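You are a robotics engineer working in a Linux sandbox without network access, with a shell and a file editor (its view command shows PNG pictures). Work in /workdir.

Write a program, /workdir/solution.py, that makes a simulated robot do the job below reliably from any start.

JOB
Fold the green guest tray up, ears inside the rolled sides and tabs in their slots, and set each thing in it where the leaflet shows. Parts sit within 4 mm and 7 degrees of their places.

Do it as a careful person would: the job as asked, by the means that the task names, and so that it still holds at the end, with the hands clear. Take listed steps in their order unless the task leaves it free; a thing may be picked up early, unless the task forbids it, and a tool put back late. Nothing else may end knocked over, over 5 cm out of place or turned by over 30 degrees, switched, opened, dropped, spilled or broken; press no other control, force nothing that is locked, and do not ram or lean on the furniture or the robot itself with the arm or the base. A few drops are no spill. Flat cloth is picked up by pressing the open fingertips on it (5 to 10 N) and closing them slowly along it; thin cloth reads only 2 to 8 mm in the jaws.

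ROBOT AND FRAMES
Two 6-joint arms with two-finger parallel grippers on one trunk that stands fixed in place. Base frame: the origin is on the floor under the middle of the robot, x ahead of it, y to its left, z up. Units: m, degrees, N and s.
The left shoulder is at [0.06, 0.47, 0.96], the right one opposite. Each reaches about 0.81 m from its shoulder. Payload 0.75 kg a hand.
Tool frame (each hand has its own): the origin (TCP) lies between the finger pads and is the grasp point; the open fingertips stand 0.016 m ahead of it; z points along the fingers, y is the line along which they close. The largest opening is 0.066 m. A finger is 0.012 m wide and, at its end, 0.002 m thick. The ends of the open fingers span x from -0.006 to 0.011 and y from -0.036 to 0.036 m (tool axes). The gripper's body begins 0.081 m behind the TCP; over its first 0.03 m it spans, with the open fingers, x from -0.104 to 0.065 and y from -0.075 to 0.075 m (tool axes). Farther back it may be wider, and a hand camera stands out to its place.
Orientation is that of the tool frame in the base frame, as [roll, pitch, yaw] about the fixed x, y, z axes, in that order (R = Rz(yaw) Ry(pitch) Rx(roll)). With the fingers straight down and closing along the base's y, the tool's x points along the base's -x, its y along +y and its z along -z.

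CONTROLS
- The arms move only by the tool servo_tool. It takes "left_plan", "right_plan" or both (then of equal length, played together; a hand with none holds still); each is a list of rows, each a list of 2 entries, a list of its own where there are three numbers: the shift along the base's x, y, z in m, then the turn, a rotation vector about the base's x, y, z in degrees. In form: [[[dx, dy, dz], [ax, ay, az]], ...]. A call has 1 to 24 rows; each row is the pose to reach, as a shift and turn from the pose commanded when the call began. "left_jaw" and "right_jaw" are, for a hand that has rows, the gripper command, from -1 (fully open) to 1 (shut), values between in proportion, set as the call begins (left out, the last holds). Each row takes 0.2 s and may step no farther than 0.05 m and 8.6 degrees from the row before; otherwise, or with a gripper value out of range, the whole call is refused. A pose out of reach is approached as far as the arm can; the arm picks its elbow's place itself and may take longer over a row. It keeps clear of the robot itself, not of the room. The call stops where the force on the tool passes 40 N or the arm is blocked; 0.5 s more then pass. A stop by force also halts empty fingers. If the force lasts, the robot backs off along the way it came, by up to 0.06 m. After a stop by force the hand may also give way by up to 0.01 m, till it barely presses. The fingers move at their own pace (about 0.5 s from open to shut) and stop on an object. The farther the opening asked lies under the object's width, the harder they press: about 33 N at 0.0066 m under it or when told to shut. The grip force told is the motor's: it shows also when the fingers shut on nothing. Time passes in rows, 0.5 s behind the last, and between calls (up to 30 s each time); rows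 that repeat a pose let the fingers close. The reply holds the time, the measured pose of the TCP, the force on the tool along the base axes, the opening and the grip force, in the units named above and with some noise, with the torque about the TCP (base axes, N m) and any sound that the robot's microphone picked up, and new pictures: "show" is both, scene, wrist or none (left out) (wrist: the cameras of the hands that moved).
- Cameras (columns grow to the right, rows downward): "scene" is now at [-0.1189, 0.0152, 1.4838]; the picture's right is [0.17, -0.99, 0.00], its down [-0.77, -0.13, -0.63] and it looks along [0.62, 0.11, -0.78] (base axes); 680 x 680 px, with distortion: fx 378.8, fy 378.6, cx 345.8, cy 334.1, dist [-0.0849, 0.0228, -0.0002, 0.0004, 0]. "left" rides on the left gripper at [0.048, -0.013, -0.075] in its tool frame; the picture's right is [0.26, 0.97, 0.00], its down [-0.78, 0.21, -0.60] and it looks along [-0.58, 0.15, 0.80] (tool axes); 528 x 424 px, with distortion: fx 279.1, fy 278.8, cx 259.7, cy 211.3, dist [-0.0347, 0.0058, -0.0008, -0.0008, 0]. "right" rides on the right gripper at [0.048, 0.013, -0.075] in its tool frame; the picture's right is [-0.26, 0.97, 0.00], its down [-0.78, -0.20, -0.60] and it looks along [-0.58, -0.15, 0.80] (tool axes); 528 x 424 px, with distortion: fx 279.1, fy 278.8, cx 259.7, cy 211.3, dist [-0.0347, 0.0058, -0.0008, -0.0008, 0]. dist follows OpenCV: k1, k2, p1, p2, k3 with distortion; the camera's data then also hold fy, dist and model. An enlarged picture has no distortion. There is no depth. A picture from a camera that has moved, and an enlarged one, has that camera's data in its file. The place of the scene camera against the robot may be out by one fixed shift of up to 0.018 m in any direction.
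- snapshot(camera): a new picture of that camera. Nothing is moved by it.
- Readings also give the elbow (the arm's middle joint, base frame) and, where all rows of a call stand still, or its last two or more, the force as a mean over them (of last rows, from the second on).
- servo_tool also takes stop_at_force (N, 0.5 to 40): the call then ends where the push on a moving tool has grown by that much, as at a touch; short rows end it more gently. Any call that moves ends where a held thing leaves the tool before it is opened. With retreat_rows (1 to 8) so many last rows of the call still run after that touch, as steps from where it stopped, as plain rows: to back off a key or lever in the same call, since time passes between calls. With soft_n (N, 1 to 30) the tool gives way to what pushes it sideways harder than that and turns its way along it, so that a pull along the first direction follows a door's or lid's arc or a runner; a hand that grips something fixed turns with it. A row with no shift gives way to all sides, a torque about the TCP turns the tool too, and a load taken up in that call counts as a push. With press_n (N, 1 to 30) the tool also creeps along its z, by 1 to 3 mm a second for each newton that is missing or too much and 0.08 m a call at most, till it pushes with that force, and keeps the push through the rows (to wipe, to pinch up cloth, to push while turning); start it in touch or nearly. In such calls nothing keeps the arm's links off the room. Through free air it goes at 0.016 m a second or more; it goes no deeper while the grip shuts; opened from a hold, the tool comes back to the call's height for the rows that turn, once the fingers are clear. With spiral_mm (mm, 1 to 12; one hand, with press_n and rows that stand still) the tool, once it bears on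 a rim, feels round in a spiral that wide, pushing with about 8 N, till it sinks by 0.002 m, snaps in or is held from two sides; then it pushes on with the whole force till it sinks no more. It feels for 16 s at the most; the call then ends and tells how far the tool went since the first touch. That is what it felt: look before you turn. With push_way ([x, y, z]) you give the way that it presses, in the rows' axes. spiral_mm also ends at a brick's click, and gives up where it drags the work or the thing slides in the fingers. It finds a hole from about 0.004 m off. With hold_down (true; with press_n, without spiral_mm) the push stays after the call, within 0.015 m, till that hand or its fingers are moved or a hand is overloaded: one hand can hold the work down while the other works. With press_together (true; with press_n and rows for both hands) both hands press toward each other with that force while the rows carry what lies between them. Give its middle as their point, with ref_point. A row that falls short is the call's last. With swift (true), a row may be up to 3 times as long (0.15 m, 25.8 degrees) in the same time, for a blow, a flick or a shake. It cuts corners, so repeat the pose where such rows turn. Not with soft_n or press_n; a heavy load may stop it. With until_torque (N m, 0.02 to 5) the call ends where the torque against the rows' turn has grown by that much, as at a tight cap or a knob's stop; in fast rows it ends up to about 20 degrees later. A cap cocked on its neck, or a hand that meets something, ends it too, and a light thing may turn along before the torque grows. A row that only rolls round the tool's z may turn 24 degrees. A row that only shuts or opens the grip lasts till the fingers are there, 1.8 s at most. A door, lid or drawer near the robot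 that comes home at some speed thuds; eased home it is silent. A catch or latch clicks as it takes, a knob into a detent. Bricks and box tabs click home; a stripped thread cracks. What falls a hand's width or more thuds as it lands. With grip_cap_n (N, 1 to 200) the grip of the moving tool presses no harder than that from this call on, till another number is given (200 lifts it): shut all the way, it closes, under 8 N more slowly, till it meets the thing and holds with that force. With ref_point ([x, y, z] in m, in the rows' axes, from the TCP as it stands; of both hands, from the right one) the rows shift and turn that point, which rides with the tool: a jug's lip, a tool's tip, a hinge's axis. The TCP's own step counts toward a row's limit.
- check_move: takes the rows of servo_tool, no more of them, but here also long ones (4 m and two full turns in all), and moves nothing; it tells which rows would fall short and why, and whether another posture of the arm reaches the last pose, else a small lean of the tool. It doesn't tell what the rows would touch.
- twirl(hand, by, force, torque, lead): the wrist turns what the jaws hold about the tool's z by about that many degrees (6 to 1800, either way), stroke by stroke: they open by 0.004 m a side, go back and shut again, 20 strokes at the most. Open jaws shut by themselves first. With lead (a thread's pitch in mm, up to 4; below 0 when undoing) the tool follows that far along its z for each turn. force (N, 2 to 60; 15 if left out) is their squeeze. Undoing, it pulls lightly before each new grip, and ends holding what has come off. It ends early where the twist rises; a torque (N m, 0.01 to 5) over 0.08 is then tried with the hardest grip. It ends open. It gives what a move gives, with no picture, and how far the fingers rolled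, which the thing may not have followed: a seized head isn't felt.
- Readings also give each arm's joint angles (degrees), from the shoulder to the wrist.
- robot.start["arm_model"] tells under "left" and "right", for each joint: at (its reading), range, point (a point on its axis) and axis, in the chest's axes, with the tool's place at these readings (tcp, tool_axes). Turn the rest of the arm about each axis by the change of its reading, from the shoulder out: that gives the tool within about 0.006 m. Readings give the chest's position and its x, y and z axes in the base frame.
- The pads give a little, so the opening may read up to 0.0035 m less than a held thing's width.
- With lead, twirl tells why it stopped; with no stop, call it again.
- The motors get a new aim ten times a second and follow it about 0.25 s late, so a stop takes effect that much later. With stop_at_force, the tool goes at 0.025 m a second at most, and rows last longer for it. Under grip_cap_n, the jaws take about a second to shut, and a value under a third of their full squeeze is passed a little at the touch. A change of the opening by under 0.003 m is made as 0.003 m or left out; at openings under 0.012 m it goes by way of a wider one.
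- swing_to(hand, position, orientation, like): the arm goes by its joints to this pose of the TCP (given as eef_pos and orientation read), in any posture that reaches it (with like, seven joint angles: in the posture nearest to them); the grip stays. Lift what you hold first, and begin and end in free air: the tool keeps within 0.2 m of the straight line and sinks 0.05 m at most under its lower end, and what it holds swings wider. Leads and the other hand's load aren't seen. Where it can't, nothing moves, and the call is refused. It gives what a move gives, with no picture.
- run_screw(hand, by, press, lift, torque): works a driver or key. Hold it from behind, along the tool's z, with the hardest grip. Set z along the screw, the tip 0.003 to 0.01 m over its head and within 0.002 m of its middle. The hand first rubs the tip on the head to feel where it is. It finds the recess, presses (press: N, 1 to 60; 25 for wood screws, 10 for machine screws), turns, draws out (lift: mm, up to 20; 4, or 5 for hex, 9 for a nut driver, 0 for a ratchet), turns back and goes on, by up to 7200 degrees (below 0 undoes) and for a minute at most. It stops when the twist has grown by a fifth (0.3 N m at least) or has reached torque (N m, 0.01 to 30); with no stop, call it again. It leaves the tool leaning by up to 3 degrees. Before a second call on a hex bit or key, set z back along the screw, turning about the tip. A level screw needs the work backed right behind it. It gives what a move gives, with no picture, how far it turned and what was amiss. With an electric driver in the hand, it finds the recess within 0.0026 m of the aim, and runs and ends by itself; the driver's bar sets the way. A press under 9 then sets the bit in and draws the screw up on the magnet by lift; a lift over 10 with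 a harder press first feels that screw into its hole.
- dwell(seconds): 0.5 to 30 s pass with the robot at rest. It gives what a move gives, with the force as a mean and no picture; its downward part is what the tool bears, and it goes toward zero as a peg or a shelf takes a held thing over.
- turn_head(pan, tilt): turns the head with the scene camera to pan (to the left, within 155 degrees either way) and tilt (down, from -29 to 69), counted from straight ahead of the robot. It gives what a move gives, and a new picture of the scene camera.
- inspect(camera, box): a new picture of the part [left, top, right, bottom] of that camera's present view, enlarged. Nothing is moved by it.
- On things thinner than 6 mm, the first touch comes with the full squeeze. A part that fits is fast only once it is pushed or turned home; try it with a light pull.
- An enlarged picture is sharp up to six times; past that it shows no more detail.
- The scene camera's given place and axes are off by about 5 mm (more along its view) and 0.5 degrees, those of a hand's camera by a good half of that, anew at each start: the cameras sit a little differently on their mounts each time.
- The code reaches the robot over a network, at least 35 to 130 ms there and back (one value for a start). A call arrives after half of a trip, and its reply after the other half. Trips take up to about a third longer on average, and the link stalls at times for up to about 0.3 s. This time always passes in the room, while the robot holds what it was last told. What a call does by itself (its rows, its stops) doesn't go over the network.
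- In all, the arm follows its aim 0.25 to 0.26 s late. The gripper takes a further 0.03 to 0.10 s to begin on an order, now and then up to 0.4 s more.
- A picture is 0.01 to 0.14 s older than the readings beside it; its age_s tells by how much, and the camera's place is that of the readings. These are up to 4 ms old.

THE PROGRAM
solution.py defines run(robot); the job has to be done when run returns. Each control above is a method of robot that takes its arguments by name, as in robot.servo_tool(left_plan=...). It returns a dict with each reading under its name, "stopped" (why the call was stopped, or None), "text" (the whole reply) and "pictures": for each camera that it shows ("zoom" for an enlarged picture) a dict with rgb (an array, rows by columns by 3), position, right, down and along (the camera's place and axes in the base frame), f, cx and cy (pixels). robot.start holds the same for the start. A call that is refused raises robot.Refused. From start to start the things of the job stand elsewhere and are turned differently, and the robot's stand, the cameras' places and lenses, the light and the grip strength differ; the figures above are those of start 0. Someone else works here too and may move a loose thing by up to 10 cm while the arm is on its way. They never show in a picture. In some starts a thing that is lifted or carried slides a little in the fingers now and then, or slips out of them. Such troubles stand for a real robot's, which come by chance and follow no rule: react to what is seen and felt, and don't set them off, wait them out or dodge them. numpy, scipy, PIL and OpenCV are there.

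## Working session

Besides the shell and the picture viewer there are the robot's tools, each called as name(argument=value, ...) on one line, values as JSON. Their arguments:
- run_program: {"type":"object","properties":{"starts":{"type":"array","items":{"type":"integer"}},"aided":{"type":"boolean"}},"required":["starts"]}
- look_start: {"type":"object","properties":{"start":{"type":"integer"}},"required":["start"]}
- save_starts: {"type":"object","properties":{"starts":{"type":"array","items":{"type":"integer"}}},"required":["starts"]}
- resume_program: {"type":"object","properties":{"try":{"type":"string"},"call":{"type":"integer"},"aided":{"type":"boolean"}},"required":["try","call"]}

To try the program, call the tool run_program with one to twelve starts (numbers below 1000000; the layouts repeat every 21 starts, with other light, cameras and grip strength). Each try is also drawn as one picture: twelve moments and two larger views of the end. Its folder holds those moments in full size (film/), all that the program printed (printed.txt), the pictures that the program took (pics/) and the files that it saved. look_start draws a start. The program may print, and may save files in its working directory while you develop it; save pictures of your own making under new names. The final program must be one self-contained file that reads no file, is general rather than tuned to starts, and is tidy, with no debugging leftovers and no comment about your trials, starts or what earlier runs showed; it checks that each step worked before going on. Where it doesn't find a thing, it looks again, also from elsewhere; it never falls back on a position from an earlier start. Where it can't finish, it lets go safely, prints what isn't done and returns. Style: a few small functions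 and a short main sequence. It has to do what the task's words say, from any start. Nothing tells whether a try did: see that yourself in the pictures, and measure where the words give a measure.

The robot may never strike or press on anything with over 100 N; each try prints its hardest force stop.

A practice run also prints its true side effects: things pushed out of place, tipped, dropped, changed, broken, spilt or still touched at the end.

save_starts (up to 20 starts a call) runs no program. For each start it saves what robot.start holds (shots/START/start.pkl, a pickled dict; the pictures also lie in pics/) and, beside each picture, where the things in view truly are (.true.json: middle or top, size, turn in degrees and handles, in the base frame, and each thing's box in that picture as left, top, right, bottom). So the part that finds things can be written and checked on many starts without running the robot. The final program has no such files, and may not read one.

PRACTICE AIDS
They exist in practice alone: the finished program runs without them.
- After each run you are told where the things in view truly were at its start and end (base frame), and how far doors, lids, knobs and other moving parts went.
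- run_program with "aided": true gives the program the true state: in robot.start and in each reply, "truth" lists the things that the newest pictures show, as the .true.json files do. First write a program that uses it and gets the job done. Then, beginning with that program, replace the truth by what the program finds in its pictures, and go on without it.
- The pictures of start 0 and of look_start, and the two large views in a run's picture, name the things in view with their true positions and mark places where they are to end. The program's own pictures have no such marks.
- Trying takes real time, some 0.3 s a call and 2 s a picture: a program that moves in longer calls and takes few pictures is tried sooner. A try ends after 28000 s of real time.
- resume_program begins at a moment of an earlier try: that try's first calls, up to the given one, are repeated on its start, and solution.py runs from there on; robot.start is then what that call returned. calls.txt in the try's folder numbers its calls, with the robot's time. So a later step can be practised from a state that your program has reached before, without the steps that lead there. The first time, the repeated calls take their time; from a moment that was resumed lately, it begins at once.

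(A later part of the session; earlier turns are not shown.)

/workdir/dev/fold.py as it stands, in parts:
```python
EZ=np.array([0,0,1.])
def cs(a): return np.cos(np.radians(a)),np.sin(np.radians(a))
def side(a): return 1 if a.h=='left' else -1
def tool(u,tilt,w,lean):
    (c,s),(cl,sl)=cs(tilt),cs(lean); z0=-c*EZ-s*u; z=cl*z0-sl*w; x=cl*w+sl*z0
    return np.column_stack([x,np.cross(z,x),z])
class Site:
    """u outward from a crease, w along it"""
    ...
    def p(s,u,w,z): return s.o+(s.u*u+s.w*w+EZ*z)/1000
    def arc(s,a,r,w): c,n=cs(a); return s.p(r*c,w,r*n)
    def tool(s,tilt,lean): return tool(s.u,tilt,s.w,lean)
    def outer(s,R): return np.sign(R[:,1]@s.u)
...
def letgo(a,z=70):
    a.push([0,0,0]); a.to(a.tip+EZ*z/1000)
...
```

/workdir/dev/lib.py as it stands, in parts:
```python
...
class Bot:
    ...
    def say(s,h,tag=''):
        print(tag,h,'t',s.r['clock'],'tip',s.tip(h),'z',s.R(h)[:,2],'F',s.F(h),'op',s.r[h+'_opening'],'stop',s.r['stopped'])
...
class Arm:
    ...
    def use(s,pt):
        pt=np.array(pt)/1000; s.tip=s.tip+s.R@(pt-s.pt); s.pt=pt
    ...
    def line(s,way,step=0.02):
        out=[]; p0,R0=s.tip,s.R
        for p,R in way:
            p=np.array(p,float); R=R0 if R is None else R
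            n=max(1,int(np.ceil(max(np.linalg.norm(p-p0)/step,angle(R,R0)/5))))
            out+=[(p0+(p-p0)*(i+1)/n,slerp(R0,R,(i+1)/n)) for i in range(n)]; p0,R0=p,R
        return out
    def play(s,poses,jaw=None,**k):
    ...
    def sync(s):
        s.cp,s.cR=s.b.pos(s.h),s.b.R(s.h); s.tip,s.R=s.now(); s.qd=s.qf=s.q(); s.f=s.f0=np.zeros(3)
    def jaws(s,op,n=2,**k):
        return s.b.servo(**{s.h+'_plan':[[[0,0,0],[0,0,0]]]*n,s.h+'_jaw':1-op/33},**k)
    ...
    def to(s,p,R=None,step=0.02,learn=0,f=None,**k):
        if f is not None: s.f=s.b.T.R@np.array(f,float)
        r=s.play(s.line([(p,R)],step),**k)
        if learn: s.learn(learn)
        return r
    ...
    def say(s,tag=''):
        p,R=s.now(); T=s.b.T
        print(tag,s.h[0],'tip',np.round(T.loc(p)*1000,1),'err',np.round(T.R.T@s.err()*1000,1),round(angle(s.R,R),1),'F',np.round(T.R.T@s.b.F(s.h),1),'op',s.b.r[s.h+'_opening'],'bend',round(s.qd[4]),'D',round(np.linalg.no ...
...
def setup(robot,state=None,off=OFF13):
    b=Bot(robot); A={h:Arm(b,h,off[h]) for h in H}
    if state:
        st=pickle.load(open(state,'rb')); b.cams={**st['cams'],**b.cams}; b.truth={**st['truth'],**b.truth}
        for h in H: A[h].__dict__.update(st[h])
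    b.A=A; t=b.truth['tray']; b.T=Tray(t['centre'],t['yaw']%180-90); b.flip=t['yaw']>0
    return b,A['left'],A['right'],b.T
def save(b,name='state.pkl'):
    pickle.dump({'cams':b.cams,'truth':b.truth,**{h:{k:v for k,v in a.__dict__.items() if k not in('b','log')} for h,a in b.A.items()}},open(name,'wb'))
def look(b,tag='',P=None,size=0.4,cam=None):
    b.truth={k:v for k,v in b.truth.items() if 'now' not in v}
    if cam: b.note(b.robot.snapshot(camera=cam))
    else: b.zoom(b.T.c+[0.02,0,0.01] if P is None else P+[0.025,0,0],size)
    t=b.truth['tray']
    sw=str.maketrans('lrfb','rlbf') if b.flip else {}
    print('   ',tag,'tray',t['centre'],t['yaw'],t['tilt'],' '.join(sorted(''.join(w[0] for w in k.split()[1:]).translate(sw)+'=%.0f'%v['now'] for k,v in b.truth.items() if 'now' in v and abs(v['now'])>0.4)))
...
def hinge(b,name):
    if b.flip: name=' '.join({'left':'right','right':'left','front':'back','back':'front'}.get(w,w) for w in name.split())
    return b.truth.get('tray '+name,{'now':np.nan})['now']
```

```bash
cd /workdir && ls && ls dev && wc -l dev/*.py && cat mk.sh && cat dev/kin.py dev/lib.py
```

```text
dev
hm.sh
mk.sh
pics
pre.py
runs
sel.py
shots
solution.py
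start0
summ.py
t1.py
t2.py
t3.py
t4.py
t5.py
t6.py
t7.py
t8.py
t9.py
e1.py
e10.py
e11.py
e12.py
e13.py
e14.py
e15.py
e16.py
e17.py
e18.py
e19.py
e2.py
e20.py
e21.py
e3.py
e4.py
e5.py
e6.py
e7.py
e8.py
e9.py
fold.py
kin.py
lib.py
mont.py
vis.py
   22 dev/e1.py
   12 dev/e10.py
   17 dev/e11.py
   14 dev/e12.py
   24 dev/e13.py
   18 dev/e14.py
    6 dev/e15.py
    5 dev/e16.py
    8 dev/e17.py
    8 dev/e18.py
    7 dev/e19.py
   21 dev/e2.py
   14 dev/e20.py
    5 dev/e21.py
   19 dev/e3.py
   21 dev/e4.py
   14 dev/e5.py
   17 dev/e6.py
   15 dev/e7.py
   12 dev/e8.py
   18 dev/e9.py
  116 dev/fold.py
   28 dev/kin.py
  204 dev/lib.py
   10 dev/mont.py
   43 dev/vis.py
  698 total
#!/bin/bash
cat dev/kin.py dev/lib.py dev/vis.py dev/fold.py dev/$1.py > solution.py
import numpy as np
from scipy.spatial.transform import Rotation as Rot
UPPER,FORE,HAND=0.3059,0.300,0.1997
ELB=np.degrees(np.arctan2(0.06,0.3))
def Rz(a): return Rot.from_euler('z',a,degrees=True).as_matrix()
def Ry(a): return Rot.from_euler('y',a,degrees=True).as_matrix()
def Rx(a): return Rot.from_euler('x',a,degrees=True).as_matrix()
T0=np.array([[0,0,1.],[0,1,0],[-1,0,0]])  # tool axes in wrist frame (x along the forearm)
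def shoulder(h): return np.array([0.06,0.47 if h=='left' else -0.47,0.96])
def fk(h,q):
    """q: pan (ccw), upper arm lean from upright, elbow, forearm roll, wrist pitch, tool roll"""
    A=Rz(q[0])@Ry(q[1]); E=shoulder(h)+A@[0,0,UPPER]
    B=A@Ry(q[2]-90); W=E+B@[FORE,0,0]
    R=B@Rx(q[3])@Ry(q[4])@Rx(q[5])@T0
    return W+HAND*R[:,2],R
def ikq(h,p,R,near=None):
    d=p-HAND*R[:,2]-shoulder(h); D=min(np.linalg.norm(d),UPPER+FORE-1e-4)
    pan=np.degrees(np.arctan2(d[1],d[0])); r=np.hypot(d[0],d[1])
    lean=90-np.degrees(np.arctan2(d[2],r)+np.arccos((UPPER**2+D*D-FORE**2)/(2*UPPER*D)))
    el=np.degrees(np.arccos((D*D-UPPER**2-FORE**2)/(2*UPPER*FORE)))
    M=(Rz(pan)@Ry(lean+el-90)).T@R@T0.T
    a,b,c=Rot.from_matrix(M).as_euler('XYX',degrees=True)
    q=np.array([pan,lean,el,a,b,c])
    if near is not None:
        alt=q+[0,0,0,180,-2*b,180]
        q,alt=[near+(x-near+180)%360-180 for x in (q,alt)]
        if np.abs(alt-near).sum()<np.abs(q-near).sum(): q=alt
    return q
import numpy as np, cv2, pickle, os
from scipy.spatial.transform import Rotation as Rot
np.set_printoptions(precision=4, suppress=True, linewidth=160)
H=('left','right')
def unit(v):
    v=np.asarray(v,float); return v/np.linalg.norm(v)
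def rv(axis,deg): return Rot.from_rotvec(unit(axis)*np.radians(deg)).as_matrix()
def frame(z,y):
    z=unit(z); y=np.asarray(y,float); y=unit(y-z*(y@z)); return np.column_stack([np.cross(y,z),y,z])
def proj(p,P):
    d=np.atleast_2d(P)-p['position']
    x,y,z=d@p['right'],d@p['down'],d@p['along']
    x=x/z;y=y/z
    if 'dist' in p:
        k1,k2,p1,p2,k3=p['dist']; r=x*x+y*y; s=1+k1*r+k2*r*r+k3*r**3
        x,y=x*s+2*p1*x*y+p2*(r+2*x*x), y*s+p1*(r+2*y*y)+2*p2*x*y
    return np.c_[p['cx']+p['f']*x,p['cy']+p.get('fy',p['f'])*y]
class Bot:
    def __init__(s,robot):
        s.robot=robot; s.r=robot.start; s.truth={}; s.cams={}; s.note(robot.start)
    def note(s,r):
        if 'left_eef_pos' in r: s.r=r
        for t in r.get('truth') or []: s.truth[t['name'].replace('green guest ','')]=t
        for k,v in (r.get('pictures') or {}).items():
            if k!='zoom': s.cams[k]=v
        return r
    def pos(s,h): return np.array(s.r[h+'_eef_pos'])
    def R(s,h): return Rot.from_euler('xyz',s.r[h+'_orientation'],degrees=True).as_matrix()
    def F(s,h): return np.array(s.r[h+'_ft_force'])
    def tip(s,h): return s.pos(h)+0.016*s.R(h)[:,2]
    def servo(s,**k): return s.note(s.robot.servo_tool(**k))
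    def shift(s,h,d,rot=(0,0,0),n=None,step=0.02,hold=0,jaw=None,**k):
        d=np.array(d,float); rot=np.array(rot,float)
        n=n or max(1,int(np.ceil(max(np.linalg.norm(d)/step,np.linalg.norm(rot)/8))))
        rows=[[list(d*(i+1)/n),list(rot*(i+1)/n)] for i in range(n)]
        rows+=rows[-1:]*hold
        k[h+'_plan']=rows
        if jaw is not None: k[h+'_jaw']=jaw
        return s.servo(**k)
    def go(s,h,tip,R=None,step=0.03,it=1,jaw=None,**k):
        for _ in range(it):
            R_=s.R(h) if R is None else R
            d=np.array(tip)-0.016*R_[:,2]-s.pos(h); rot=Rot.from_matrix(R_@s.R(h).T).as_rotvec(degrees=True)
            n=max(1,int(np.ceil(max(np.linalg.norm(d)/step,np.linalg.norm(rot)/8))))
            m=int(np.ceil(n/24))
            for j in range(m): r=s.shift(h,d/m,rot/m,n=int(np.ceil(n/m)),jaw=jaw,**k)
        return r
    def say(s,h,tag=''):
        print(tag,h,'t',s.r['clock'],'tip',s.tip(h),'z',s.R(h)[:,2],'F',s.F(h),'op',s.r[h+'_opening'],'stop',s.r['stopped'])
    def zoom(s,P,size=0.15,cam='scene'):
        p=s.cams[cam]; u,v=proj(p,P)[0]; w=p['f']*size/((np.array(P)-p['position'])@p['along'])/2
        return s.note(s.robot.inspect(camera=cam,box=[int(u-w),int(v-w),int(u+w),int(v+w)]))['pictures']['zoom']
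    def angles(s,tag=''):
        t=s.truth.get('tray',{})
        print(tag,'tray',t.get('centre'),t.get('yaw'),t.get('tilt'),{''.join(w[0] for w in k.split()[1:]):v['now'] for k,v in sorted(s.truth.items()) if 'now' in v})
def ik(h,tip,R):
    """joint angles (pan, shoulder, elbow, roll, pitch) and wrist distance"""
    sg=1 if h=='left' else -1
    S=np.array([0.06,0.47*sg,0.96]); W=np.array(tip)-0.216*R[:,2]; d=W-S; D=np.linalg.norm(d)
    a,c=0.3058,0.300
    if D>a+c: return D,None
    r=np.hypot(d[0],d[1]); u=np.array([d[0]/r,d[1]/r,0]); el=np.arctan2(d[2],r)+np.arccos((a*a+D*D-c*c)/(2*a*D))
    E=S+a*(np.cos(el)*u+np.sin(el)*np.array([0,0,1])); f=(W-E)/c
    return D,dict(E=E,W=W,bend=np.degrees(np.arccos(f@R[:,2])),sh=90-np.degrees(el))
BAND=np.array([0.1,0.72,0.43,0.15,0.2,0.1]); SAG=np.array([0,-0.78,-0.62,0,0,0.])
STIFF=np.array([43,265,227,10,37,10.4])
DOWN=np.diag([-1.,1,-1])
def slerp(A,B,t): return Rot.from_rotvec(Rot.from_matrix(B@A.T).as_rotvec()*t).as_matrix()@A
def angle(A,B): return np.degrees(Rot.from_matrix(A@B.T).magnitude())
class Arm:
    def __init__(s,b,h,off=np.zeros(6)):
        s.b,s.h=b,h; s.off=np.array(off,float); s.pt=np.array([0,0,0.016])
        s.cp,s.cR=b.pos(h)+[0.002,-0.0015 if h=='left' else 0.0015,0.007],DOWN.copy(); s.bias=SAG.copy(); s.s=np.zeros(6)
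        s.qd=ikq(h,b.pos(h),b.R(h))+s.off
        s.tip,s.R=s.now(); s.band=BAND.copy(); s.log=[]; s.f=np.zeros(3); s.f0=np.zeros(3); s.qf=s.qd
    def q(s): return ikq(s.h,s.b.pos(s.h),s.b.R(s.h),s.qd-s.off)+s.off
    def now(s):
        p,R=fk(s.h,s.q()); return p+R@s.pt,R
    def use(s,pt):
        pt=np.array(pt)/1000; s.tip=s.tip+s.R@(pt-s.pt); s.pt=pt
    def rows(s,poses):
        out=[]; p0,R0=s.cp,s.cR
        for i,(tip,R) in enumerate(poses):
            s.qd=ikq(s.h,tip-R@s.pt,R,s.qd); f=s.f0+(s.f-s.f0)*(i+1)/len(poses)
            q=s.qd+np.degrees(jac(s.h,s.qd).T@np.r_[f,np.cross(R@s.pt,f)]/STIFF)
            s.s=np.clip(s.s+(q-s.qf)/0.06,-1,1); s.qf=q
            s.cp,s.cR=fk(s.h,q-s.off+s.bias+s.band*s.s); s.tip,s.R=tip,R
            out.append([list(s.cp-p0),list(Rot.from_matrix(s.cR@R0.T).as_rotvec(degrees=True))])
        s.f0=s.f
        return out
    def line(s,way,step=0.02):
        out=[]; p0,R0=s.tip,s.R
        for p,R in way:
            p=np.array(p,float); R=R0 if R is None else R
            n=max(1,int(np.ceil(max(np.linalg.norm(p-p0)/step,angle(R,R0)/5))))
            out+=[(p0+(p-p0)*(i+1)/n,slerp(R0,R,(i+1)/n)) for i in range(n)]; p0,R0=p,R
        return out
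    def play(s,poses,jaw=None,**k):
        if jaw is not None: k[s.h+'_jaw']=jaw
        for i in range(0,len(poses),24):
            k[s.h+'_plan']=s.rows(poses[i:i+24]); r=s.b.servo(**k)
            if r['stopped']:
                print('STOP',s.h,r['stopped'][:90]); f=s.f; s.sync()
                if 'held thing' in r['stopped']: s.f=f; return s.play(s.line(poses[-1:],0.004))
                raise RuntimeError('force stop')
            if r.get('sound') or 'click' in r['text']: print('SOUND',r.get('sound'),[l for l in r['text'].split('\n') if 'click' in l])
        s.log.append((s.qd,ikq(s.h,s.cp,s.cR,s.qd),s.q(),s.s.copy(),s.b.F(s.h),np.array(r[s.h+'_ft_torque'])))
        return r
    def sync(s):
        s.cp,s.cR=s.b.pos(s.h),s.b.R(s.h); s.tip,s.R=s.now(); s.qd=s.qf=s.q(); s.f=s.f0=np.zeros(3)
    def jaws(s,op,n=2,**k):
        return s.b.servo(**{s.h+'_plan':[[[0,0,0],[0,0,0]]]*n,s.h+'_jaw':1-op/33},**k)
    def push(s,f,n=3,**k):
        s.f=s.b.T.R@np.array(f,float); return s.play([(s.tip,s.R)]*n,**k)
    def to(s,p,R=None,step=0.02,learn=0,f=None,**k):
        if f is not None: s.f=s.b.T.R@np.array(f,float)
        r=s.play(s.line([(p,R)],step),**k)
        if learn: s.learn(learn)
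        return r
    def learn(s,g=1.):
        e=s.qd-s.q(); s.bias+=g*np.clip(e,-1,1)*(np.abs(s.s)>0.99)
    def err(s): return s.now()[0]-s.tip
    def say(s,tag=''):
        p,R=s.now(); T=s.b.T
        print(tag,s.h[0],'tip',np.round(T.loc(p)*1000,1),'err',np.round(T.R.T@s.err()*1000,1),round(angle(s.R,R),1),'F',np.round(T.R.T@s.b.F(s.h),1),'op',s.b.r[s.h+'_opening'],'bend',round(s.qd[4]),'D',round(np.linalg.norm(s.tip-0.216*s.R[:,2]-shoulder(s.h)),3))
class Tray:
    def __init__(s,c,yaw): s.c=np.array([c[0],c[1],0.74]); s.yaw=yaw; s.R=Rz(yaw)
    def p(s,x,y,z): return s.c+s.R@[x/1000,y/1000,z/1000]
    def loc(s,p): return s.R.T@(p-s.c)
    def tool(s,lean_x,lean_y,xaz):
        """tool pointing down, its tip leading by lean_x/lean_y degrees along the tray's x/y; xaz: azimuth of the tool's x"""
        z=unit([np.tan(np.radians(lean_x)),np.tan(np.radians(lean_y)),-1]); x=np.array([np.cos(np.radians(xaz)),np.sin(np.radians(xaz)),0])
        y=np.cross([0,0,-1],x)
        if abs(lean_x*x[0]+lean_y*x[1])>=0: x=unit(np.cross(y,z)); y=np.cross(z,x)
        return s.R@np.column_stack([x,y,z])
OFF13={'left':[-0.55,0.51,-0.38,3.08,1.53,-1.16],'right':[2.25,1.09,-0.63,-6.9,-1.02,0.13]}
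def setup(robot,state=None,off=OFF13):
    b=Bot(robot); A={h:Arm(b,h,off[h]) for h in H}
    if state:
        st=pickle.load(open(state,'rb')); b.cams={**st['cams'],**b.cams}; b.truth={**st['truth'],**b.truth}
        for h in H: A[h].__dict__.update(st[h])
    b.A=A; t=b.truth['tray']; b.T=Tray(t['centre'],t['yaw']%180-90); b.flip=t['yaw']>0
    return b,A['left'],A['right'],b.T
def save(b,name='state.pkl'):
    pickle.dump({'cams':b.cams,'truth':b.truth,**{h:{k:v for k,v in a.__dict__.items() if k not in('b','log')} for h,a in b.A.items()}},open(name,'wb'))
def look(b,tag='',P=None,size=0.4,cam=None):
    b.truth={k:v for k,v in b.truth.items() if 'now' not in v}
    if cam: b.note(b.robot.snapshot(camera=cam))
    else: b.zoom(b.T.c+[0.02,0,0.01] if P is None else P+[0.025,0,0],size)
    t=b.truth['tray']
    sw=str.maketrans('lrfb','rlbf') if b.flip else {}
    print('   ',tag,'tray',t['centre'],t['yaw'],t['tilt'],' '.join(sorted(''.join(w[0] for w in k.split()[1:]).translate(sw)+'=%.0f'%v['now'] for k,v in b.truth.items() if 'now' in v and abs(v['now'])>0.4)))
def retray(b):
    t=b.truth['tray']; b.T.__init__(t['centre'],t['yaw']%180-90)
def press(a,T,x,y,R,depth=8,jaw=1):
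    a.to(T.p(x,y,60),R,jaw=jaw); a.to(T.p(x,y,20),learn=1); a.to(T.p(x,y,10),learn=1);a.to(T.p(x,y,6),learn=1)
    a.to(T.p(x,y,-depth),step=0.004)
def both(b,pl,pr,**k):
    n=max(len(pl),len(pr)); pl=pl+pl[-1:]*(n-len(pl)); pr=pr+pr[-1:]*(n-len(pr))
    for i in range(0,n,24):
        r=b.servo(left_plan=b.A['left'].rows(pl[i:i+24]),right_plan=b.A['right'].rows(pr[i:i+24]),**k)
        if r['stopped']: print('STOP both',r['stopped'])
def to2(b,pl,pr,Rl=None,Rr=None,step=0.02,learn=0,**k):
    L,R=b.A['left'],b.A['right']; both(b,L.line([(pl,Rl)],step),R.line([(pr,Rr)],step),**k)
    if learn: L.learn(learn); R.learn(learn)
from scipy.spatial import cKDTree
def slab(lo,hi,lo2=None,hi2=None,step=7):
    """surface points of a box (or a frustum along z whose far end has the x,y range lo2,hi2), mm"""
    lo,hi=np.array(lo,float),np.array(hi,float); n=np.maximum(2,np.ceil((hi-lo)/step).astype(int)+1)
    if lo2 is not None: n[:2]=np.maximum(n[:2],np.ceil((np.array(hi2)-lo2)/step).astype(int)+1)
    g=np.stack(np.meshgrid(*[np.linspace(0,1,k) for k in n],indexing='ij'),-1).reshape(-1,3); g=g[((g==0)|(g==1)).any(1)]
    P=lo+g*(hi-lo)
    if lo2 is not None: P[:,:2]=P[:,:2]*g[:,2:]+(lo2+g[:,:2]*(np.array(hi2)-lo2))*(1-g[:,2:])
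    return P
BODY=np.vstack([slab([-22,-76,-98],[26,76,-70]),slab([26,-25,-90],[65,25,-66]),slab([-122,-24,-140],[-66,24,-92]),slab([-66,-20,-132],[-20,20,-112]),slab([-44,-30,-230],[26,30,-98])])
FING=np.vstack([slab([-3,0,-50],[8,2,16],[-28,6],[28,26],3),slab([-22,7,-70],[22,27,-50])])
def cloud(opening,p=None,R=None):
    f=FING+[0,opening*500,0]; P=np.vstack([f,f*[1,-1,1],BODY])/1000
    return P if p is None else p+P@R.T
def gap(P,Q): return cKDTree(P).query(Q)[0].min()
def handgap(b):
    c=[cloud(b.r[h+'_opening'],a.tip-a.R@a.pt,a.R) for h,a in b.A.items()]; return round(gap(*c)*1000)
def jac(h,q):
    p,R=fk(h,q); J=[]
    for i in range(6):
        d=np.zeros(6); d[i]=0.01; p2,R2=fk(h,q+d); J.append(np.r_[p2-p,Rot.from_matrix(R2@R.T).as_rotvec()]/np.radians(0.01))
    return np.array(J).T
def drag(b,dx,dy=0,dyaw=0):
    L,R,T=b.A['left'],b.A['right'],b.T; L.use([8,0,16]); R.use([8,0,16])
    to2(b,T.p(10,75,40),T.p(10,-75,40),T.tool(0,-25,90),T.tool(0,25,-90),left_jaw=1,right_jaw=1)
    for z in (20,10,6): to2(b,T.p(10,75,z),T.p(10,-75,z),learn=1)
    L.f=R.f=np.array([0,0,-5.])
    to2(b,T.p(10,75,1.6),T.p(10,-75,1.6),step=0.002)
    k=1.42; e=75*np.radians(dyaw)*k; L.f=R.f=T.R@np.r_[unit([dx,dy])*2,-5.]
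    to2(b,T.p(10+dx*k-e,75+dy*k,1.6),T.p(10+dx*k+e,-75+dy*k,1.6),step=0.008)
    L.f=R.f=np.array([0,0,-2.]); to2(b,L.tip,R.tip); L.f=R.f=np.zeros(3)
    to2(b,L.tip+[0,0,0.04],R.tip+[0,0,0.04]); look(b,'dragged'); retray(b)
def hold(a,T,x,y,R,f=14):
    a.use([8,0,16]); a.to(T.p(x,y,50),R,jaw=1)
    for z in (20,10,6): a.to(T.p(x,y,z),learn=1)
    a.to(T.p(x,y,1.6),step=0.002,f=[0,0,-3]); a.push([0,0,-f])
def hinge(b,name):
    if b.flip: name=' '.join({'left':'right','right':'left','front':'back','back':'front'}.get(w,w) for w in name.split())
    return b.truth.get('tray '+name,{'now':np.nan})['now']
```

```bash
cd /workdir && cat dev/fold.py dev/e21.py
```

```text
EZ=np.array([0,0,1.])
def cs(a): return np.cos(np.radians(a)),np.sin(np.radians(a))
def side(a): return 1 if a.h=='left' else -1
def tool(u,tilt,w,lean):
    (c,s),(cl,sl)=cs(tilt),cs(lean); z0=-c*EZ-s*u; z=cl*z0-sl*w; x=cl*w+sl*z0
    return np.column_stack([x,np.cross(z,x),z])
class Site:
    """u outward from a crease, w along it"""
    def __init__(s,T,u,w,d): s.u,s.w=T.R@np.array([*u,0.]),T.R@np.array([*w,0.]); s.o=T.c+s.u*d/1000+EZ*0.0008
    def p(s,u,w,z): return s.o+(s.u*u+s.w*w+EZ*z)/1000
    def arc(s,a,r,w): c,n=cs(a); return s.p(r*c,w,r*n)
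    def tool(s,tilt,lean): return tool(s.u,tilt,s.w,lean)
    def outer(s,R): return np.sign(R[:,1]@s.u)
    def normal(s,a): c,n=cs(a); return -n*s.u+c*EZ
def spring(a,k): return k*(a-max(0,0.57*(a-12.5)))
def holdat(a,T,x,y,lean=30,f=10,top=0,lx=0):
    a.use([8,0,16]); R=tool(T.R[:,0],lx,T.R[:,1]*side(a),lean)
    a.to(T.p(x,y,70),R,jaw=1)
    for z in (20,10,6): a.to(T.p(x,y,z+top),learn=1)
    a.to(T.p(x,y,1.6),step=0.003,f=[0,0,-3]); a.push([0,0,-f])
def letgo(a,z=70):
    a.push([0,0,0]); a.to(a.tip+EZ*z/1000)
def sweep(b,a,S,w,a0,top=138,k=2.0,show=False):
    o=S.outer(a.R)
    for g in [x for x in (10,20,30,40,50,60,75,90,105,120,130,140,150) if a0<x<top]+[top]:
        r=np.interp(g,[45,75],[41.5,32]); a.use([3,o*33,np.interp(g,[50,75],[4,16])])
        a.f=S.normal(g+np.interp(g,[30,60],[30,0]))*(spring(g,k)/r+np.interp(g,[30,60],[1,0]))
        a.to(S.arc(g,r,w),step=0.005)
        if show and g in show: a.say(g); look(b,cam=a.h)
    a.f=np.zeros(3)
    a.play(a.line([(S.arc(g,32,w),None) for g in (120,100,80,60,50)]+[(S.p(35,w,60),None)],0.01))
def front(b,B,A):
    T=b.T; sg=side(B); B.to(T.p(-80,100*sg,80))
    holdat(A,T,25,-15*sg,35)
    S=Site(T,(-1,0),(0,sg),56); R=S.tool(20,25); B.use([3,S.outer(R)*33,4])
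    B.to(S.p(62,30,40),R,jaw=-1); B.to(S.p(55,30,0),learn=1); B.to(S.p(44,30,0),learn=1)
    sweep(b,B,S,30,0,show=(138,)); letgo(A); look(b,'front',cam=B.h); retray(b)
def pinch(a,S,ang,w,lean=25,r=22,tilt=None):
    R=S.tool(90-ang if tilt is None else tilt,lean); a.use([3,0,16]); p=S.arc(ang,r,w)
    a.to(p-R[:,2]*0.06,R,jaw=0.1); a.to(p-R[:,2]*0.025,learn=1); a.to(p,learn=1); a.play([(p,R)]*4,jaw=1,grip_cap_n=200)
def unpinch(a):
    a.f=np.zeros(3); a.play([(a.tip,a.R)]*2,jaw=0.1); a.to(a.tip-a.R[:,2]*0.05)
def swung(pose,c,axis,a,turn=None):
    p,R=pose; return c+rv(axis,a)@(p-c), rv(axis,a if turn is None else turn)@R
def precrease_back(b,B,A,top=55):
    T=b.T; sg=side(B); B.to(T.p(60,120*sg,110)); ang=hinge(b,'front wall')
    F=Site(T,(-1,0),(0,-sg),56); pinch(A,F,ang,40); look(b,'pinched',cam=B.h)
    holdat(B,T,76,50*sg,25,f=7,lx=20); B.say('held'); print('gap',handgap(b))
    g=(A.tip,A.R); c=T.p(56,0,0.8); ax=T.R[:,1]
    path=lambda angs:[swung(g,c,ax,a,max(a-8,0)) for a in angs]
    A.play(path(np.arange(2,31,2))); A.say(30); look(b,'30',cam=B.h)
    A.play(path(np.arange(32,top+1,2))); A.say(top); B.say(); look(b,'top',cam=B.h); look(b); print('gap',handgap(b))
    A.play(path(np.arange(top,15,-3))); letgo(B,40)
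    A.play(path(np.arange(15,-1,-3))); look(b,'down',cam=B.h); unpinch(A); look(b,'free',cam=B.h); retray(b)
def back(b,B,A,top=138):
    T=b.T; sg=side(B); a0=hinge(b,'back wall'); B.to(T.p(80,100*sg,80))
    holdat(A,T,-12,-25*sg,25); A.say('hold')
    S=Site(T,(1,0),(0,sg),56); R=S.tool(18,25); B.use([3,S.outer(R)*33,4])
    B.to(S.p(62,40,50),R,jaw=-1); B.to(S.arc(a0,41.5,40)+S.u*0.014,learn=1); B.to(S.arc(a0,41.5,40)+S.u*0.003,learn=1); B.say('at'); print('gap',handgap(b))
    sweep(b,B,S,40,a0+3,top=top,k=1.2,show=(90,140,150,top)); letgo(A); look(b,'back',cam=B.h); retray(b)
def ear(b,B,fx,gap=12,lean=12,show=0):
    T=b.T; sg=side(B); al=hinge(b,'front wall' if fx<0 else 'back wall'); S=Site(T,(fx,0),(0,sg),56)
    P=lambda n,v,h=18:S.arc(al,h,103.5+v)+S.normal(al)*n/1000
    R=S.tool(6,lean); B.use([3,0,16]); L=lambda t:show and look(b,t,cam=B.h)
    B.to(P(-25-23,30,80),R,jaw=1-46/33); B.to(P(-25-23,30),learn=1)
    B.play(B.line([(P(n-23,v),None) for n,v in ((8,30),(24,19),(31,0))],0.006)); L('90')
    B.play(B.line([(P(15,-10),None),(P(15,-24),None)],0.004),jaw=1-36/33); L('in')
    for op in (24,gap):
        B.to(P(op/2-1,-24),jaw=1-op/33,step=0.01)
    L('shut'); B.say()
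    B.to(P(gap/2-1,-20,75),step=0.01); look(b,'free',cam=B.h)
def precrease_end(b,B,top=62,lean=8,w=0,slide=40):
    T=b.T; sg=side(B); F=Site(T,(-1,0),(0,sg),56); pinch(B,F,hinge(b,'front wall'),w,lean=lean)
    g=(B.tip,B.R); c=T.p(0,105*sg,0.8); ax=-sg*T.R[:,0]
    def path(angs):
        out=[]
        for a in angs:
            p,R=swung(g,c,ax,a); out.append((p-sg*T.R[:,1]*slide/1000*(1-cs(a)[0])/(1-cs(top)[0]),R))
        return out
    B.f=np.array([0,0,-1.]); B.play(path(np.arange(2,31,2))); look(b,'30'); B.say()
    B.play(path(np.arange(32,top+1,2))); look(b,'top'); B.say()
    B.f=np.zeros(3); B.play(path(np.r_[np.arange(top,0,-3),0])); unpinch(B); look(b,'free'); retray(b)
def raise_end(b,B,w=0,top=115):
    T=b.T; sg=side(B); S=Site(T,(0,sg),(-1,0),105); a0=hinge(b,('left' if sg>0 else 'right')+' outer wall')
    R=S.tool(22,0); B.use([3,S.outer(R)*33,16]); e=88*np.array(cs(a0))
    B.to(S.p(e[0]+6,w,e[1]+40),R,jaw=-1); B.to(S.p(e[0]+3,w,e[1]-14),learn=1); B.say(); print('gap',handgap(b))
    B.to(S.p(45,w,28),step=0.005); look(b,'45',cam=B.h)
    B.to(S.arc(60,33,w),step=0.005); look(b,'60',cam=B.h)
    B.play(B.line([(S.arc(a,33,w),None) for a in range(70,top+1,5)],0.005)); look(b,'top',cam=B.h); B.say(); print('gap',handgap(b))
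    B.to(S.arc(45,36,w),step=0.008); B.to(B.tip+B.R[:,2]*-0.07); look(b,'free',cam=B.h)
def roll_end(b,B,w=0):
    T=b.T; sg=side(B); S=Site(T,(0,sg),(-1,0),105); a0=hinge(b,('left' if sg>0 else 'right')+' outer wall')
    R=S.tool(18,0); o=S.outer(R); op=34; B.use([3,-o*op/2,16])
    B.to(S.arc(a0-14,120,w),R,jaw=1-op/33); B.to(S.arc(a0-12,76,w),learn=1)
    B.play(B.line([(S.arc(a,76,w),None) for a in np.linspace(a0-5,85,5)],0.006))
    Q=lambda g,r=27:S.p(-2-r*cs(g)[1],w,44+r*cs(g)[0])
    for g in range(15,121,15): B.to(Q(g),S.tool(18*max(0,1-g/80),0),step=0.004); look(b,g,cam=B.h)
    B.say()
    B.use([3,0,16])
    for c,z,op in ((-6,25,22),(-3.5,20,12)):
        B.to(S.p(c,w,z),step=0.003); r=B.jaws(op); print(r['stopped']); look(b,op,cam=B.h)
    B.say(); return S
def press_ears(b,A,f=6):
    T=b.T; sg=side(A); S=Site(T,(-1,0),(0,sg),0); R=S.tool(0,6); A.use([2.5,0,16])
    A.to(S.p(0,104,80),R,jaw=1-44/33); A.to(S.p(0,104,52),learn=1); A.to(S.p(0,104,44),learn=1)
    A.to(S.p(0,104,37),f=[0,0,-1],step=0.002)
    for op,z in ((36,33),(28,29),(22,26)):
        A.to(S.p(0,104,z),f=[0,0,-f*(44-op)/22],step=0.002,jaw=1-op/33)
    A.say(); look(b,'ears')
def lock(b,B,S,w=0):
    r=B.jaws(0,4); print([l for l in r['text'].split('\n') if 'sound' in l or 'click' in l]); look(b,'shut',cam=B.h)
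    B.to(S.p(-2.5,w,15),f=[0,0,-5],step=0.002); look(b,'down',cam=B.h); B.say()
    B.push([0,0,0]); B.jaws(30); B.to(B.tip+EZ*0.08); look(b,'free',cam=B.h)
def upright(b,A,w=55,ang=93,f=4):
    T=b.T; F=Site(T,(-1,0),(0,side(A)),56); a0=hinge(b,'front wall'); pinch(A,F,a0,w,lean=22)
    A.f=np.array([0,0,-f]); A.play([(F.arc(a,22,w),F.tool(90-a,22)) for a in np.linspace(a0,ang,6)]); A.say('upright')
def run(robot):
    b,L,R,T=setup(robot,'/workdir/runs/030_start13/s2.pkl')
    unpinch(R); look(b,'unpinched'); retray(b); press_ears(b,R,8); save(b,'s1.pkl'); print('time',b.r['clock'])
    S=roll_end(b,L); lock(b,L,S); letgo(R); look(b)
    save(b)
```

```bash
cd /workdir && ls runs/034_start13 runs/034_start13/pics && cat runs/034_start13/printed.txt && grep -n "" runs/034_start13/calls.txt | sed -n 172,200p | cut -c1-200; cat sel.py; cat dev/vis.py
```

```text
runs/034_start13:
calls.txt
film
film.png
pics
printed.txt
s1.pkl
solution.py
state.pkl

runs/034_start13/pics:
216_left.json
216_left.png
219_zoom.json
219_zoom.png
227_zoom.json
227_zoom.png
233_left.json
233_left.png
235_left.json
235_left.png
237_left.json
237_left.png
239_left.json
239_left.png
241_left.json
241_left.png
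243_left.json
243_left.png
246_left.json
246_left.png
248_left.json
248_left.png
251_left.json
251_left.png
254_left.json
254_left.png
256_left.json
256_left.png
258_left.json
258_left.png
262_left.json
262_left.png
266_zoom.json
266_zoom.png
    unpinched tray [0.374, 0.038, 0.741] 94.0 0 fw=77 lbe=89 lfe=88 liw=1 low=43 lwt=1 rbe=90 rfe=89 row=1
 r tip [   1.3 -106.8   28.2] err [ 1.3 -2.8  1.4] 0.6 F [-2.2 -2.6 17.3] op 0.0214 bend 54 D 0.5
    ears tray [0.374, 0.038, 0.741] 94.0 0 lbe=89 lfe=88 liw=1 low=43 lwt=1 rbe=88 rfe=84
time 244.1
    15 tray [0.376, 0.037, 0.741] 93.0 0 lbe=90 lfe=90 liw=13 low=91 lwt=20 rbe=89 rfe=84
    30 tray [0.376, 0.037, 0.741] 93.0 0 lbe=90 lfe=90 liw=13 low=91 lwt=33 rbe=89 rfe=84
    45 tray [0.376, 0.037, 0.741] 93.0 0 lbe=90 lfe=90 liw=13 low=91 lwt=45 rbe=89 rfe=85
    60 tray [0.376, 0.037, 0.741] 93.0 0 lbe=90 lfe=90 liw=12 low=91 lwt=57 rbe=89 rfe=85
    75 tray [0.376, 0.037, 0.741] 93.0 0 lbe=90 lfe=90 liw=12 low=91 lwt=69 rbe=89 rfe=85
    90 tray [0.376, 0.037, 0.741] 93.0 0 lbe=90 lfe=90 liw=12 low=91 lwt=81 rbe=89 rfe=85
    105 tray [0.376, 0.037, 0.741] 93.0 0 lbe=90 lfe=90 liw=15 low=91 lwt=89 rbe=89 rfe=85
    120 tray [0.376, 0.037, 0.741] 93.0 0 lbe=90 lfe=90 liw=14 low=90 lwt=102 rbe=89 rfe=85
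 l tip [-2.7 74.9 29.5] err [-2.7 -4.7 -1.8] 0.3 F [ 1.7 -2.3  3.3] op 0.0342 bend 52 D 0.469
stopped in row 2 (left hand): the held thing left the tool; the commanded pose is now the measured one
    22 tray [0.376, 0.037, 0.741] 93.0 0 lbe=90 lfe=90 liw=37 low=91 lwt=104 rbe=89 rfe=85
None
    12 tray [0.377, 0.036, 0.741] 93.0 0 lbe=90 lfe=90 liw=55 low=90 lwt=103 rbe=91 rfe=86
 l tip [-0.7 98.1 21.4] err [-0.7 -3.4  0.6] 0.5 F [-2.4  4.   4. ] op 0.0138 bend 50 D 0.452
[]
    shut tray [0.377, 0.036, 0.741] 93.0 0 lbe=90 lfe=90 liw=58 low=90 lwt=102 rbe=92 rfe=86
    down tray [0.377, 0.036, 0.741] 93.0 0 lbe=90 lfe=90 liw=59 low=90 lwt=100 rbe=92 rfe=86
 l tip [-0.6 98.1 21.2] err [-0.6 -4.4  5.4] 0.6 F [-4.5  5.6 17.4] op 0.0131 bend 49 D 0.451
    free tray [0.378, 0.033, 0.741] 92.0 0 lbe=88 lfe=89 liw=33 low=52 lwt=59 rbe=95 rfe=90 row=1
     tray [0.378, 0.033, 0.741] 92.0 0 fw=77 lbe=88 lfe=88 liw=33 low=52 lwt=59 rbe=90 rfe=89 row=1
172:172 230.1 s servo_tool
173:173 230.2 s snapshot
174:174 231.7 s servo_tool
175:175 233.1 s servo_tool
176:176 233.2 s snapshot
177:177 234.3 s servo_tool
178:178 235.5 s servo_tool
179:179 235.8 s inspect
180:180 237.2 s servo_tool
181:181 238.2 s servo_tool
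182:182 239.1 s servo_tool
183:183 240.5 s servo_tool
184:184 241.7 s servo_tool
185:185 242.9 s servo_tool
186:186 244.1 s servo_tool
187:187 244.2 s inspect
188:188 246.1 s servo_tool
189:189 247.3 s servo_tool
190:190 250.7 s servo_tool
191:191 252.4 s servo_tool
192:192 252.5 s snapshot
193:193 253.6 s servo_tool
194:194 253.7 s snapshot
195:195 254.8 s servo_tool
196:196 254.8 s snapshot
197:197 255.9 s servo_tool
198:198 256.0 s snapshot
199:199 257.0 s servo_tool
200:200 257.1 s snapshot
import glob,cv2,sys,numpy as np
fs=sorted(f for f in glob.glob(f'/workdir/runs/{sys.argv[1]}*/pics/*.png') if '/000_' not in f)
print(len(fs)); sel=[fs[int(i)] for i in sys.argv[2].split(',')]; c=int(sys.argv[3]) if len(sys.argv)>3 else 4; S=int(sys.argv[4]) if len(sys.argv)>4 else 380
ims=[]
for f in sel:
    im=cv2.imread(f); h=int(S*0.8); k=min(S/im.shape[1],h/im.shape[0]); im=cv2.resize(im,None,fx=k,fy=k,interpolation=cv2.INTER_AREA); o=np.zeros((h,S,3),np.uint8); o[:im.shape[0],:im.shape[1]]=im[:h,:S]
    cv2.putText(o,f.split('/')[-1][:-4],(4,14),0,0.45,(0,255,255),1); ims.append(o)
while len(ims)%c: ims.append(ims[0]*0)
cv2.imwrite('/workdir/pics/m.png',np.vstack([np.hstack(ims[i:i+c]) for i in range(0,len(ims),c)]))
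from scipy.optimize import least_squares
from scipy.ndimage import map_coordinates, gaussian_filter1d
TABLE=0.74; CARD=0.0016
def rmat(v): return Rot.from_rotvec(v).as_matrix()
def outline(step=0.004):
    """points on the flat blank's edges and their outward normals"""
    segs=[[(0.0975,0),(0.0975,0.103)],[(0.0957,0.104),(0.0937,0.129)],[(0.0937,0.129),(0.0805,0.154)],[(0.0805,0.154),(0.0615,0.154)],
          [(0.053,0.156),(0.0503,0.1915)],[(0.0503,0.1915),(0.041,0.1915)],[(0.018,0.1915),(0,0.1915)],
          [(0.0175,0.0985),(0.0175,0.102)],[(0.0175,0.102),(0.041,0.102)],[(0.041,0.102),(0.041,0.0985)],[(0.041,0.0985),(0.0175,0.0985)]]
    P=[];N=[];I=[]
    for i,(a,b) in enumerate(segs):
        a,b=np.array(a),np.array(b); L=np.linalg.norm(b-a); d=(b-a)/L; n=max(1,int(L/step))
        for t in (np.arange(n)+0.5)/n:
            for sx in (1,-1):
                for sy in (1,-1):
                    p=a+(b-a)*t; P.append([p[0]*sx,p[1]*sy,CARD]); N.append([d[1]*sx,-d[0]*sy,0]); I.append(i)
    return np.array(P),np.array(N),np.array(I)
def moved(pic,x,about):
    R=rmat(x[3:6]); o=dict(pic); o['position']=about+R@(pic['position']-about)+x[:3]
    for k in ('right','down','along'): o[k]=R@pic[k]
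    return o
def edges(pic,P,N,reach):
    im=pic['rgb'].astype(np.float32); g=im[...,1]-im[...,0]; v=im.mean(2)
    uv=proj(pic,P); t=proj(pic,P+np.cross(N,[0,0,1])*1e-3)-uv; n=np.c_[t[:,1],-t[:,0]]; n/=np.linalg.norm(n,axis=1)[:,None]
    n*=np.sign(((proj(pic,P+N*1e-3)-uv)*n).sum(1))[:,None]
    s=np.arange(-reach-4,reach+4.1,0.5); X=uv[:,None]+s[None,:,None]*n[:,None]
    G=sum(map_coordinates(g,[X[...,1]+k*n[:,None,0],X[...,0]-k*n[:,None,1]],order=1,cval=np.nan) for k in (-1,0,1))/3
    V=map_coordinates(v,[X[...,1],X[...,0]],order=1,cval=np.nan)
    D=-gaussian_filter1d(np.nan_to_num(G),2,axis=1,order=1)
    ok=np.zeros_like(D,bool); ok[:,8:-8]=(G[:,2:-14]>15)&(G[:,13:-3]<0.4*G[:,2:-14])&(V[:,16:]>0.85*V[:,:-16])
    D2=np.where(ok,D,0)/(1+(s/reach)**2); j=D2.argmax(1).clip(1,len(s)-2); i=np.arange(len(P))
    a,b,c=D[i,j-1],D[i,j],D[i,j+1]; good=(D2[i,j]>1)&(b>=a)&(b>=c)&((P-pic['position'])@pic['along']>0.02)
    off=s[j]+0.25*(a-c)/np.minimum(a-2*b+c,-1e-6)
    return uv+off[:,None]*n,n,good
def fit_cam(pic,P,N,about,reaches=(30,20,10,5,3),x0=None,prior=(0.01,0.08)):
    x=np.zeros(6) if x0 is None else x0.copy(); w=np.repeat(1/np.array(prior),3)
    for reach in reaches:
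        E,n,good=edges(moved(pic,x,about),P,N,reach)
        if good.sum()<10: return x,0,9,None
        f=lambda x:np.r_[((proj(moved(pic,x,about),P[good])-E[good])*n[good]).sum(1)/(reach/6),x*w]
        sol=least_squares(f,x,loss='cauchy',x_scale=1/w); x=sol.x
    r=sol.fun[:-6]*reach/6
    return x,int((np.abs(r)<1).sum()),np.median(np.abs(r)),(good,r,sol.jac)
```

```bash
cd /workdir && cat >> dev/fold.py <<'E'
def roll2(b,B,w=0,zb=6,show=1):
    T=b.T; sg=side(B); S=Site(T,(0,sg),(-1,0),105); a0=hinge(b,('left' if sg>0 else 'right')+' outer wall')
    R=S.tool(18,0); o=S.outer(R); op=32; B.use([3,-o*op/2,16]); L=lambda t:show and look(b,t,cam=B.h)
    B.to(S.arc(a0-14,120,w),R,jaw=1-op/33); B.to(S.arc(a0-12,76,w),learn=1)
    B.play(B.line([(S.arc(a,76,w),None) for a in np.linspace(a0-5,85,5)],0.006))
    Q=lambda g,r=27:S.p(-2-r*cs(g)[1],w,44+r*cs(g)[0])
    B.play(B.line([(Q(g),S.tool(18*max(0,1-g/80),0)) for g in range(15,121,15)],0.006)); L(120); B.say()
    B.use([3,0,16])
    for c,z in ((-8,20),(-8,zb)):
        B.to(S.p(c,w,z),step=0.003); L(z); B.say()
    for c,op in ((-5,22),(-3,12),(-2.5,0)):
        B.to(S.p(c,w,zb),step=0.003); r=B.jaws(op,4); print(r['stopped'],[l for l in r['text'].split('\n') if 'sound' in l or 'click' in l]); 
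        if r['stopped']: B.sync()
        L(op); B.say()
    B.jaws(24); B.sync(); B.to(B.tip+EZ*0.08); L('free')
E
cat > dev/e22.py <<'E'
def run(robot):
    b,L,R,T=setup(robot,'/workdir/runs/034_start13/s1.pkl')
    roll2(b,L); letgo(R); look(b)
    save(b)
E
./mk.sh e22
```

```text
(no output)
```

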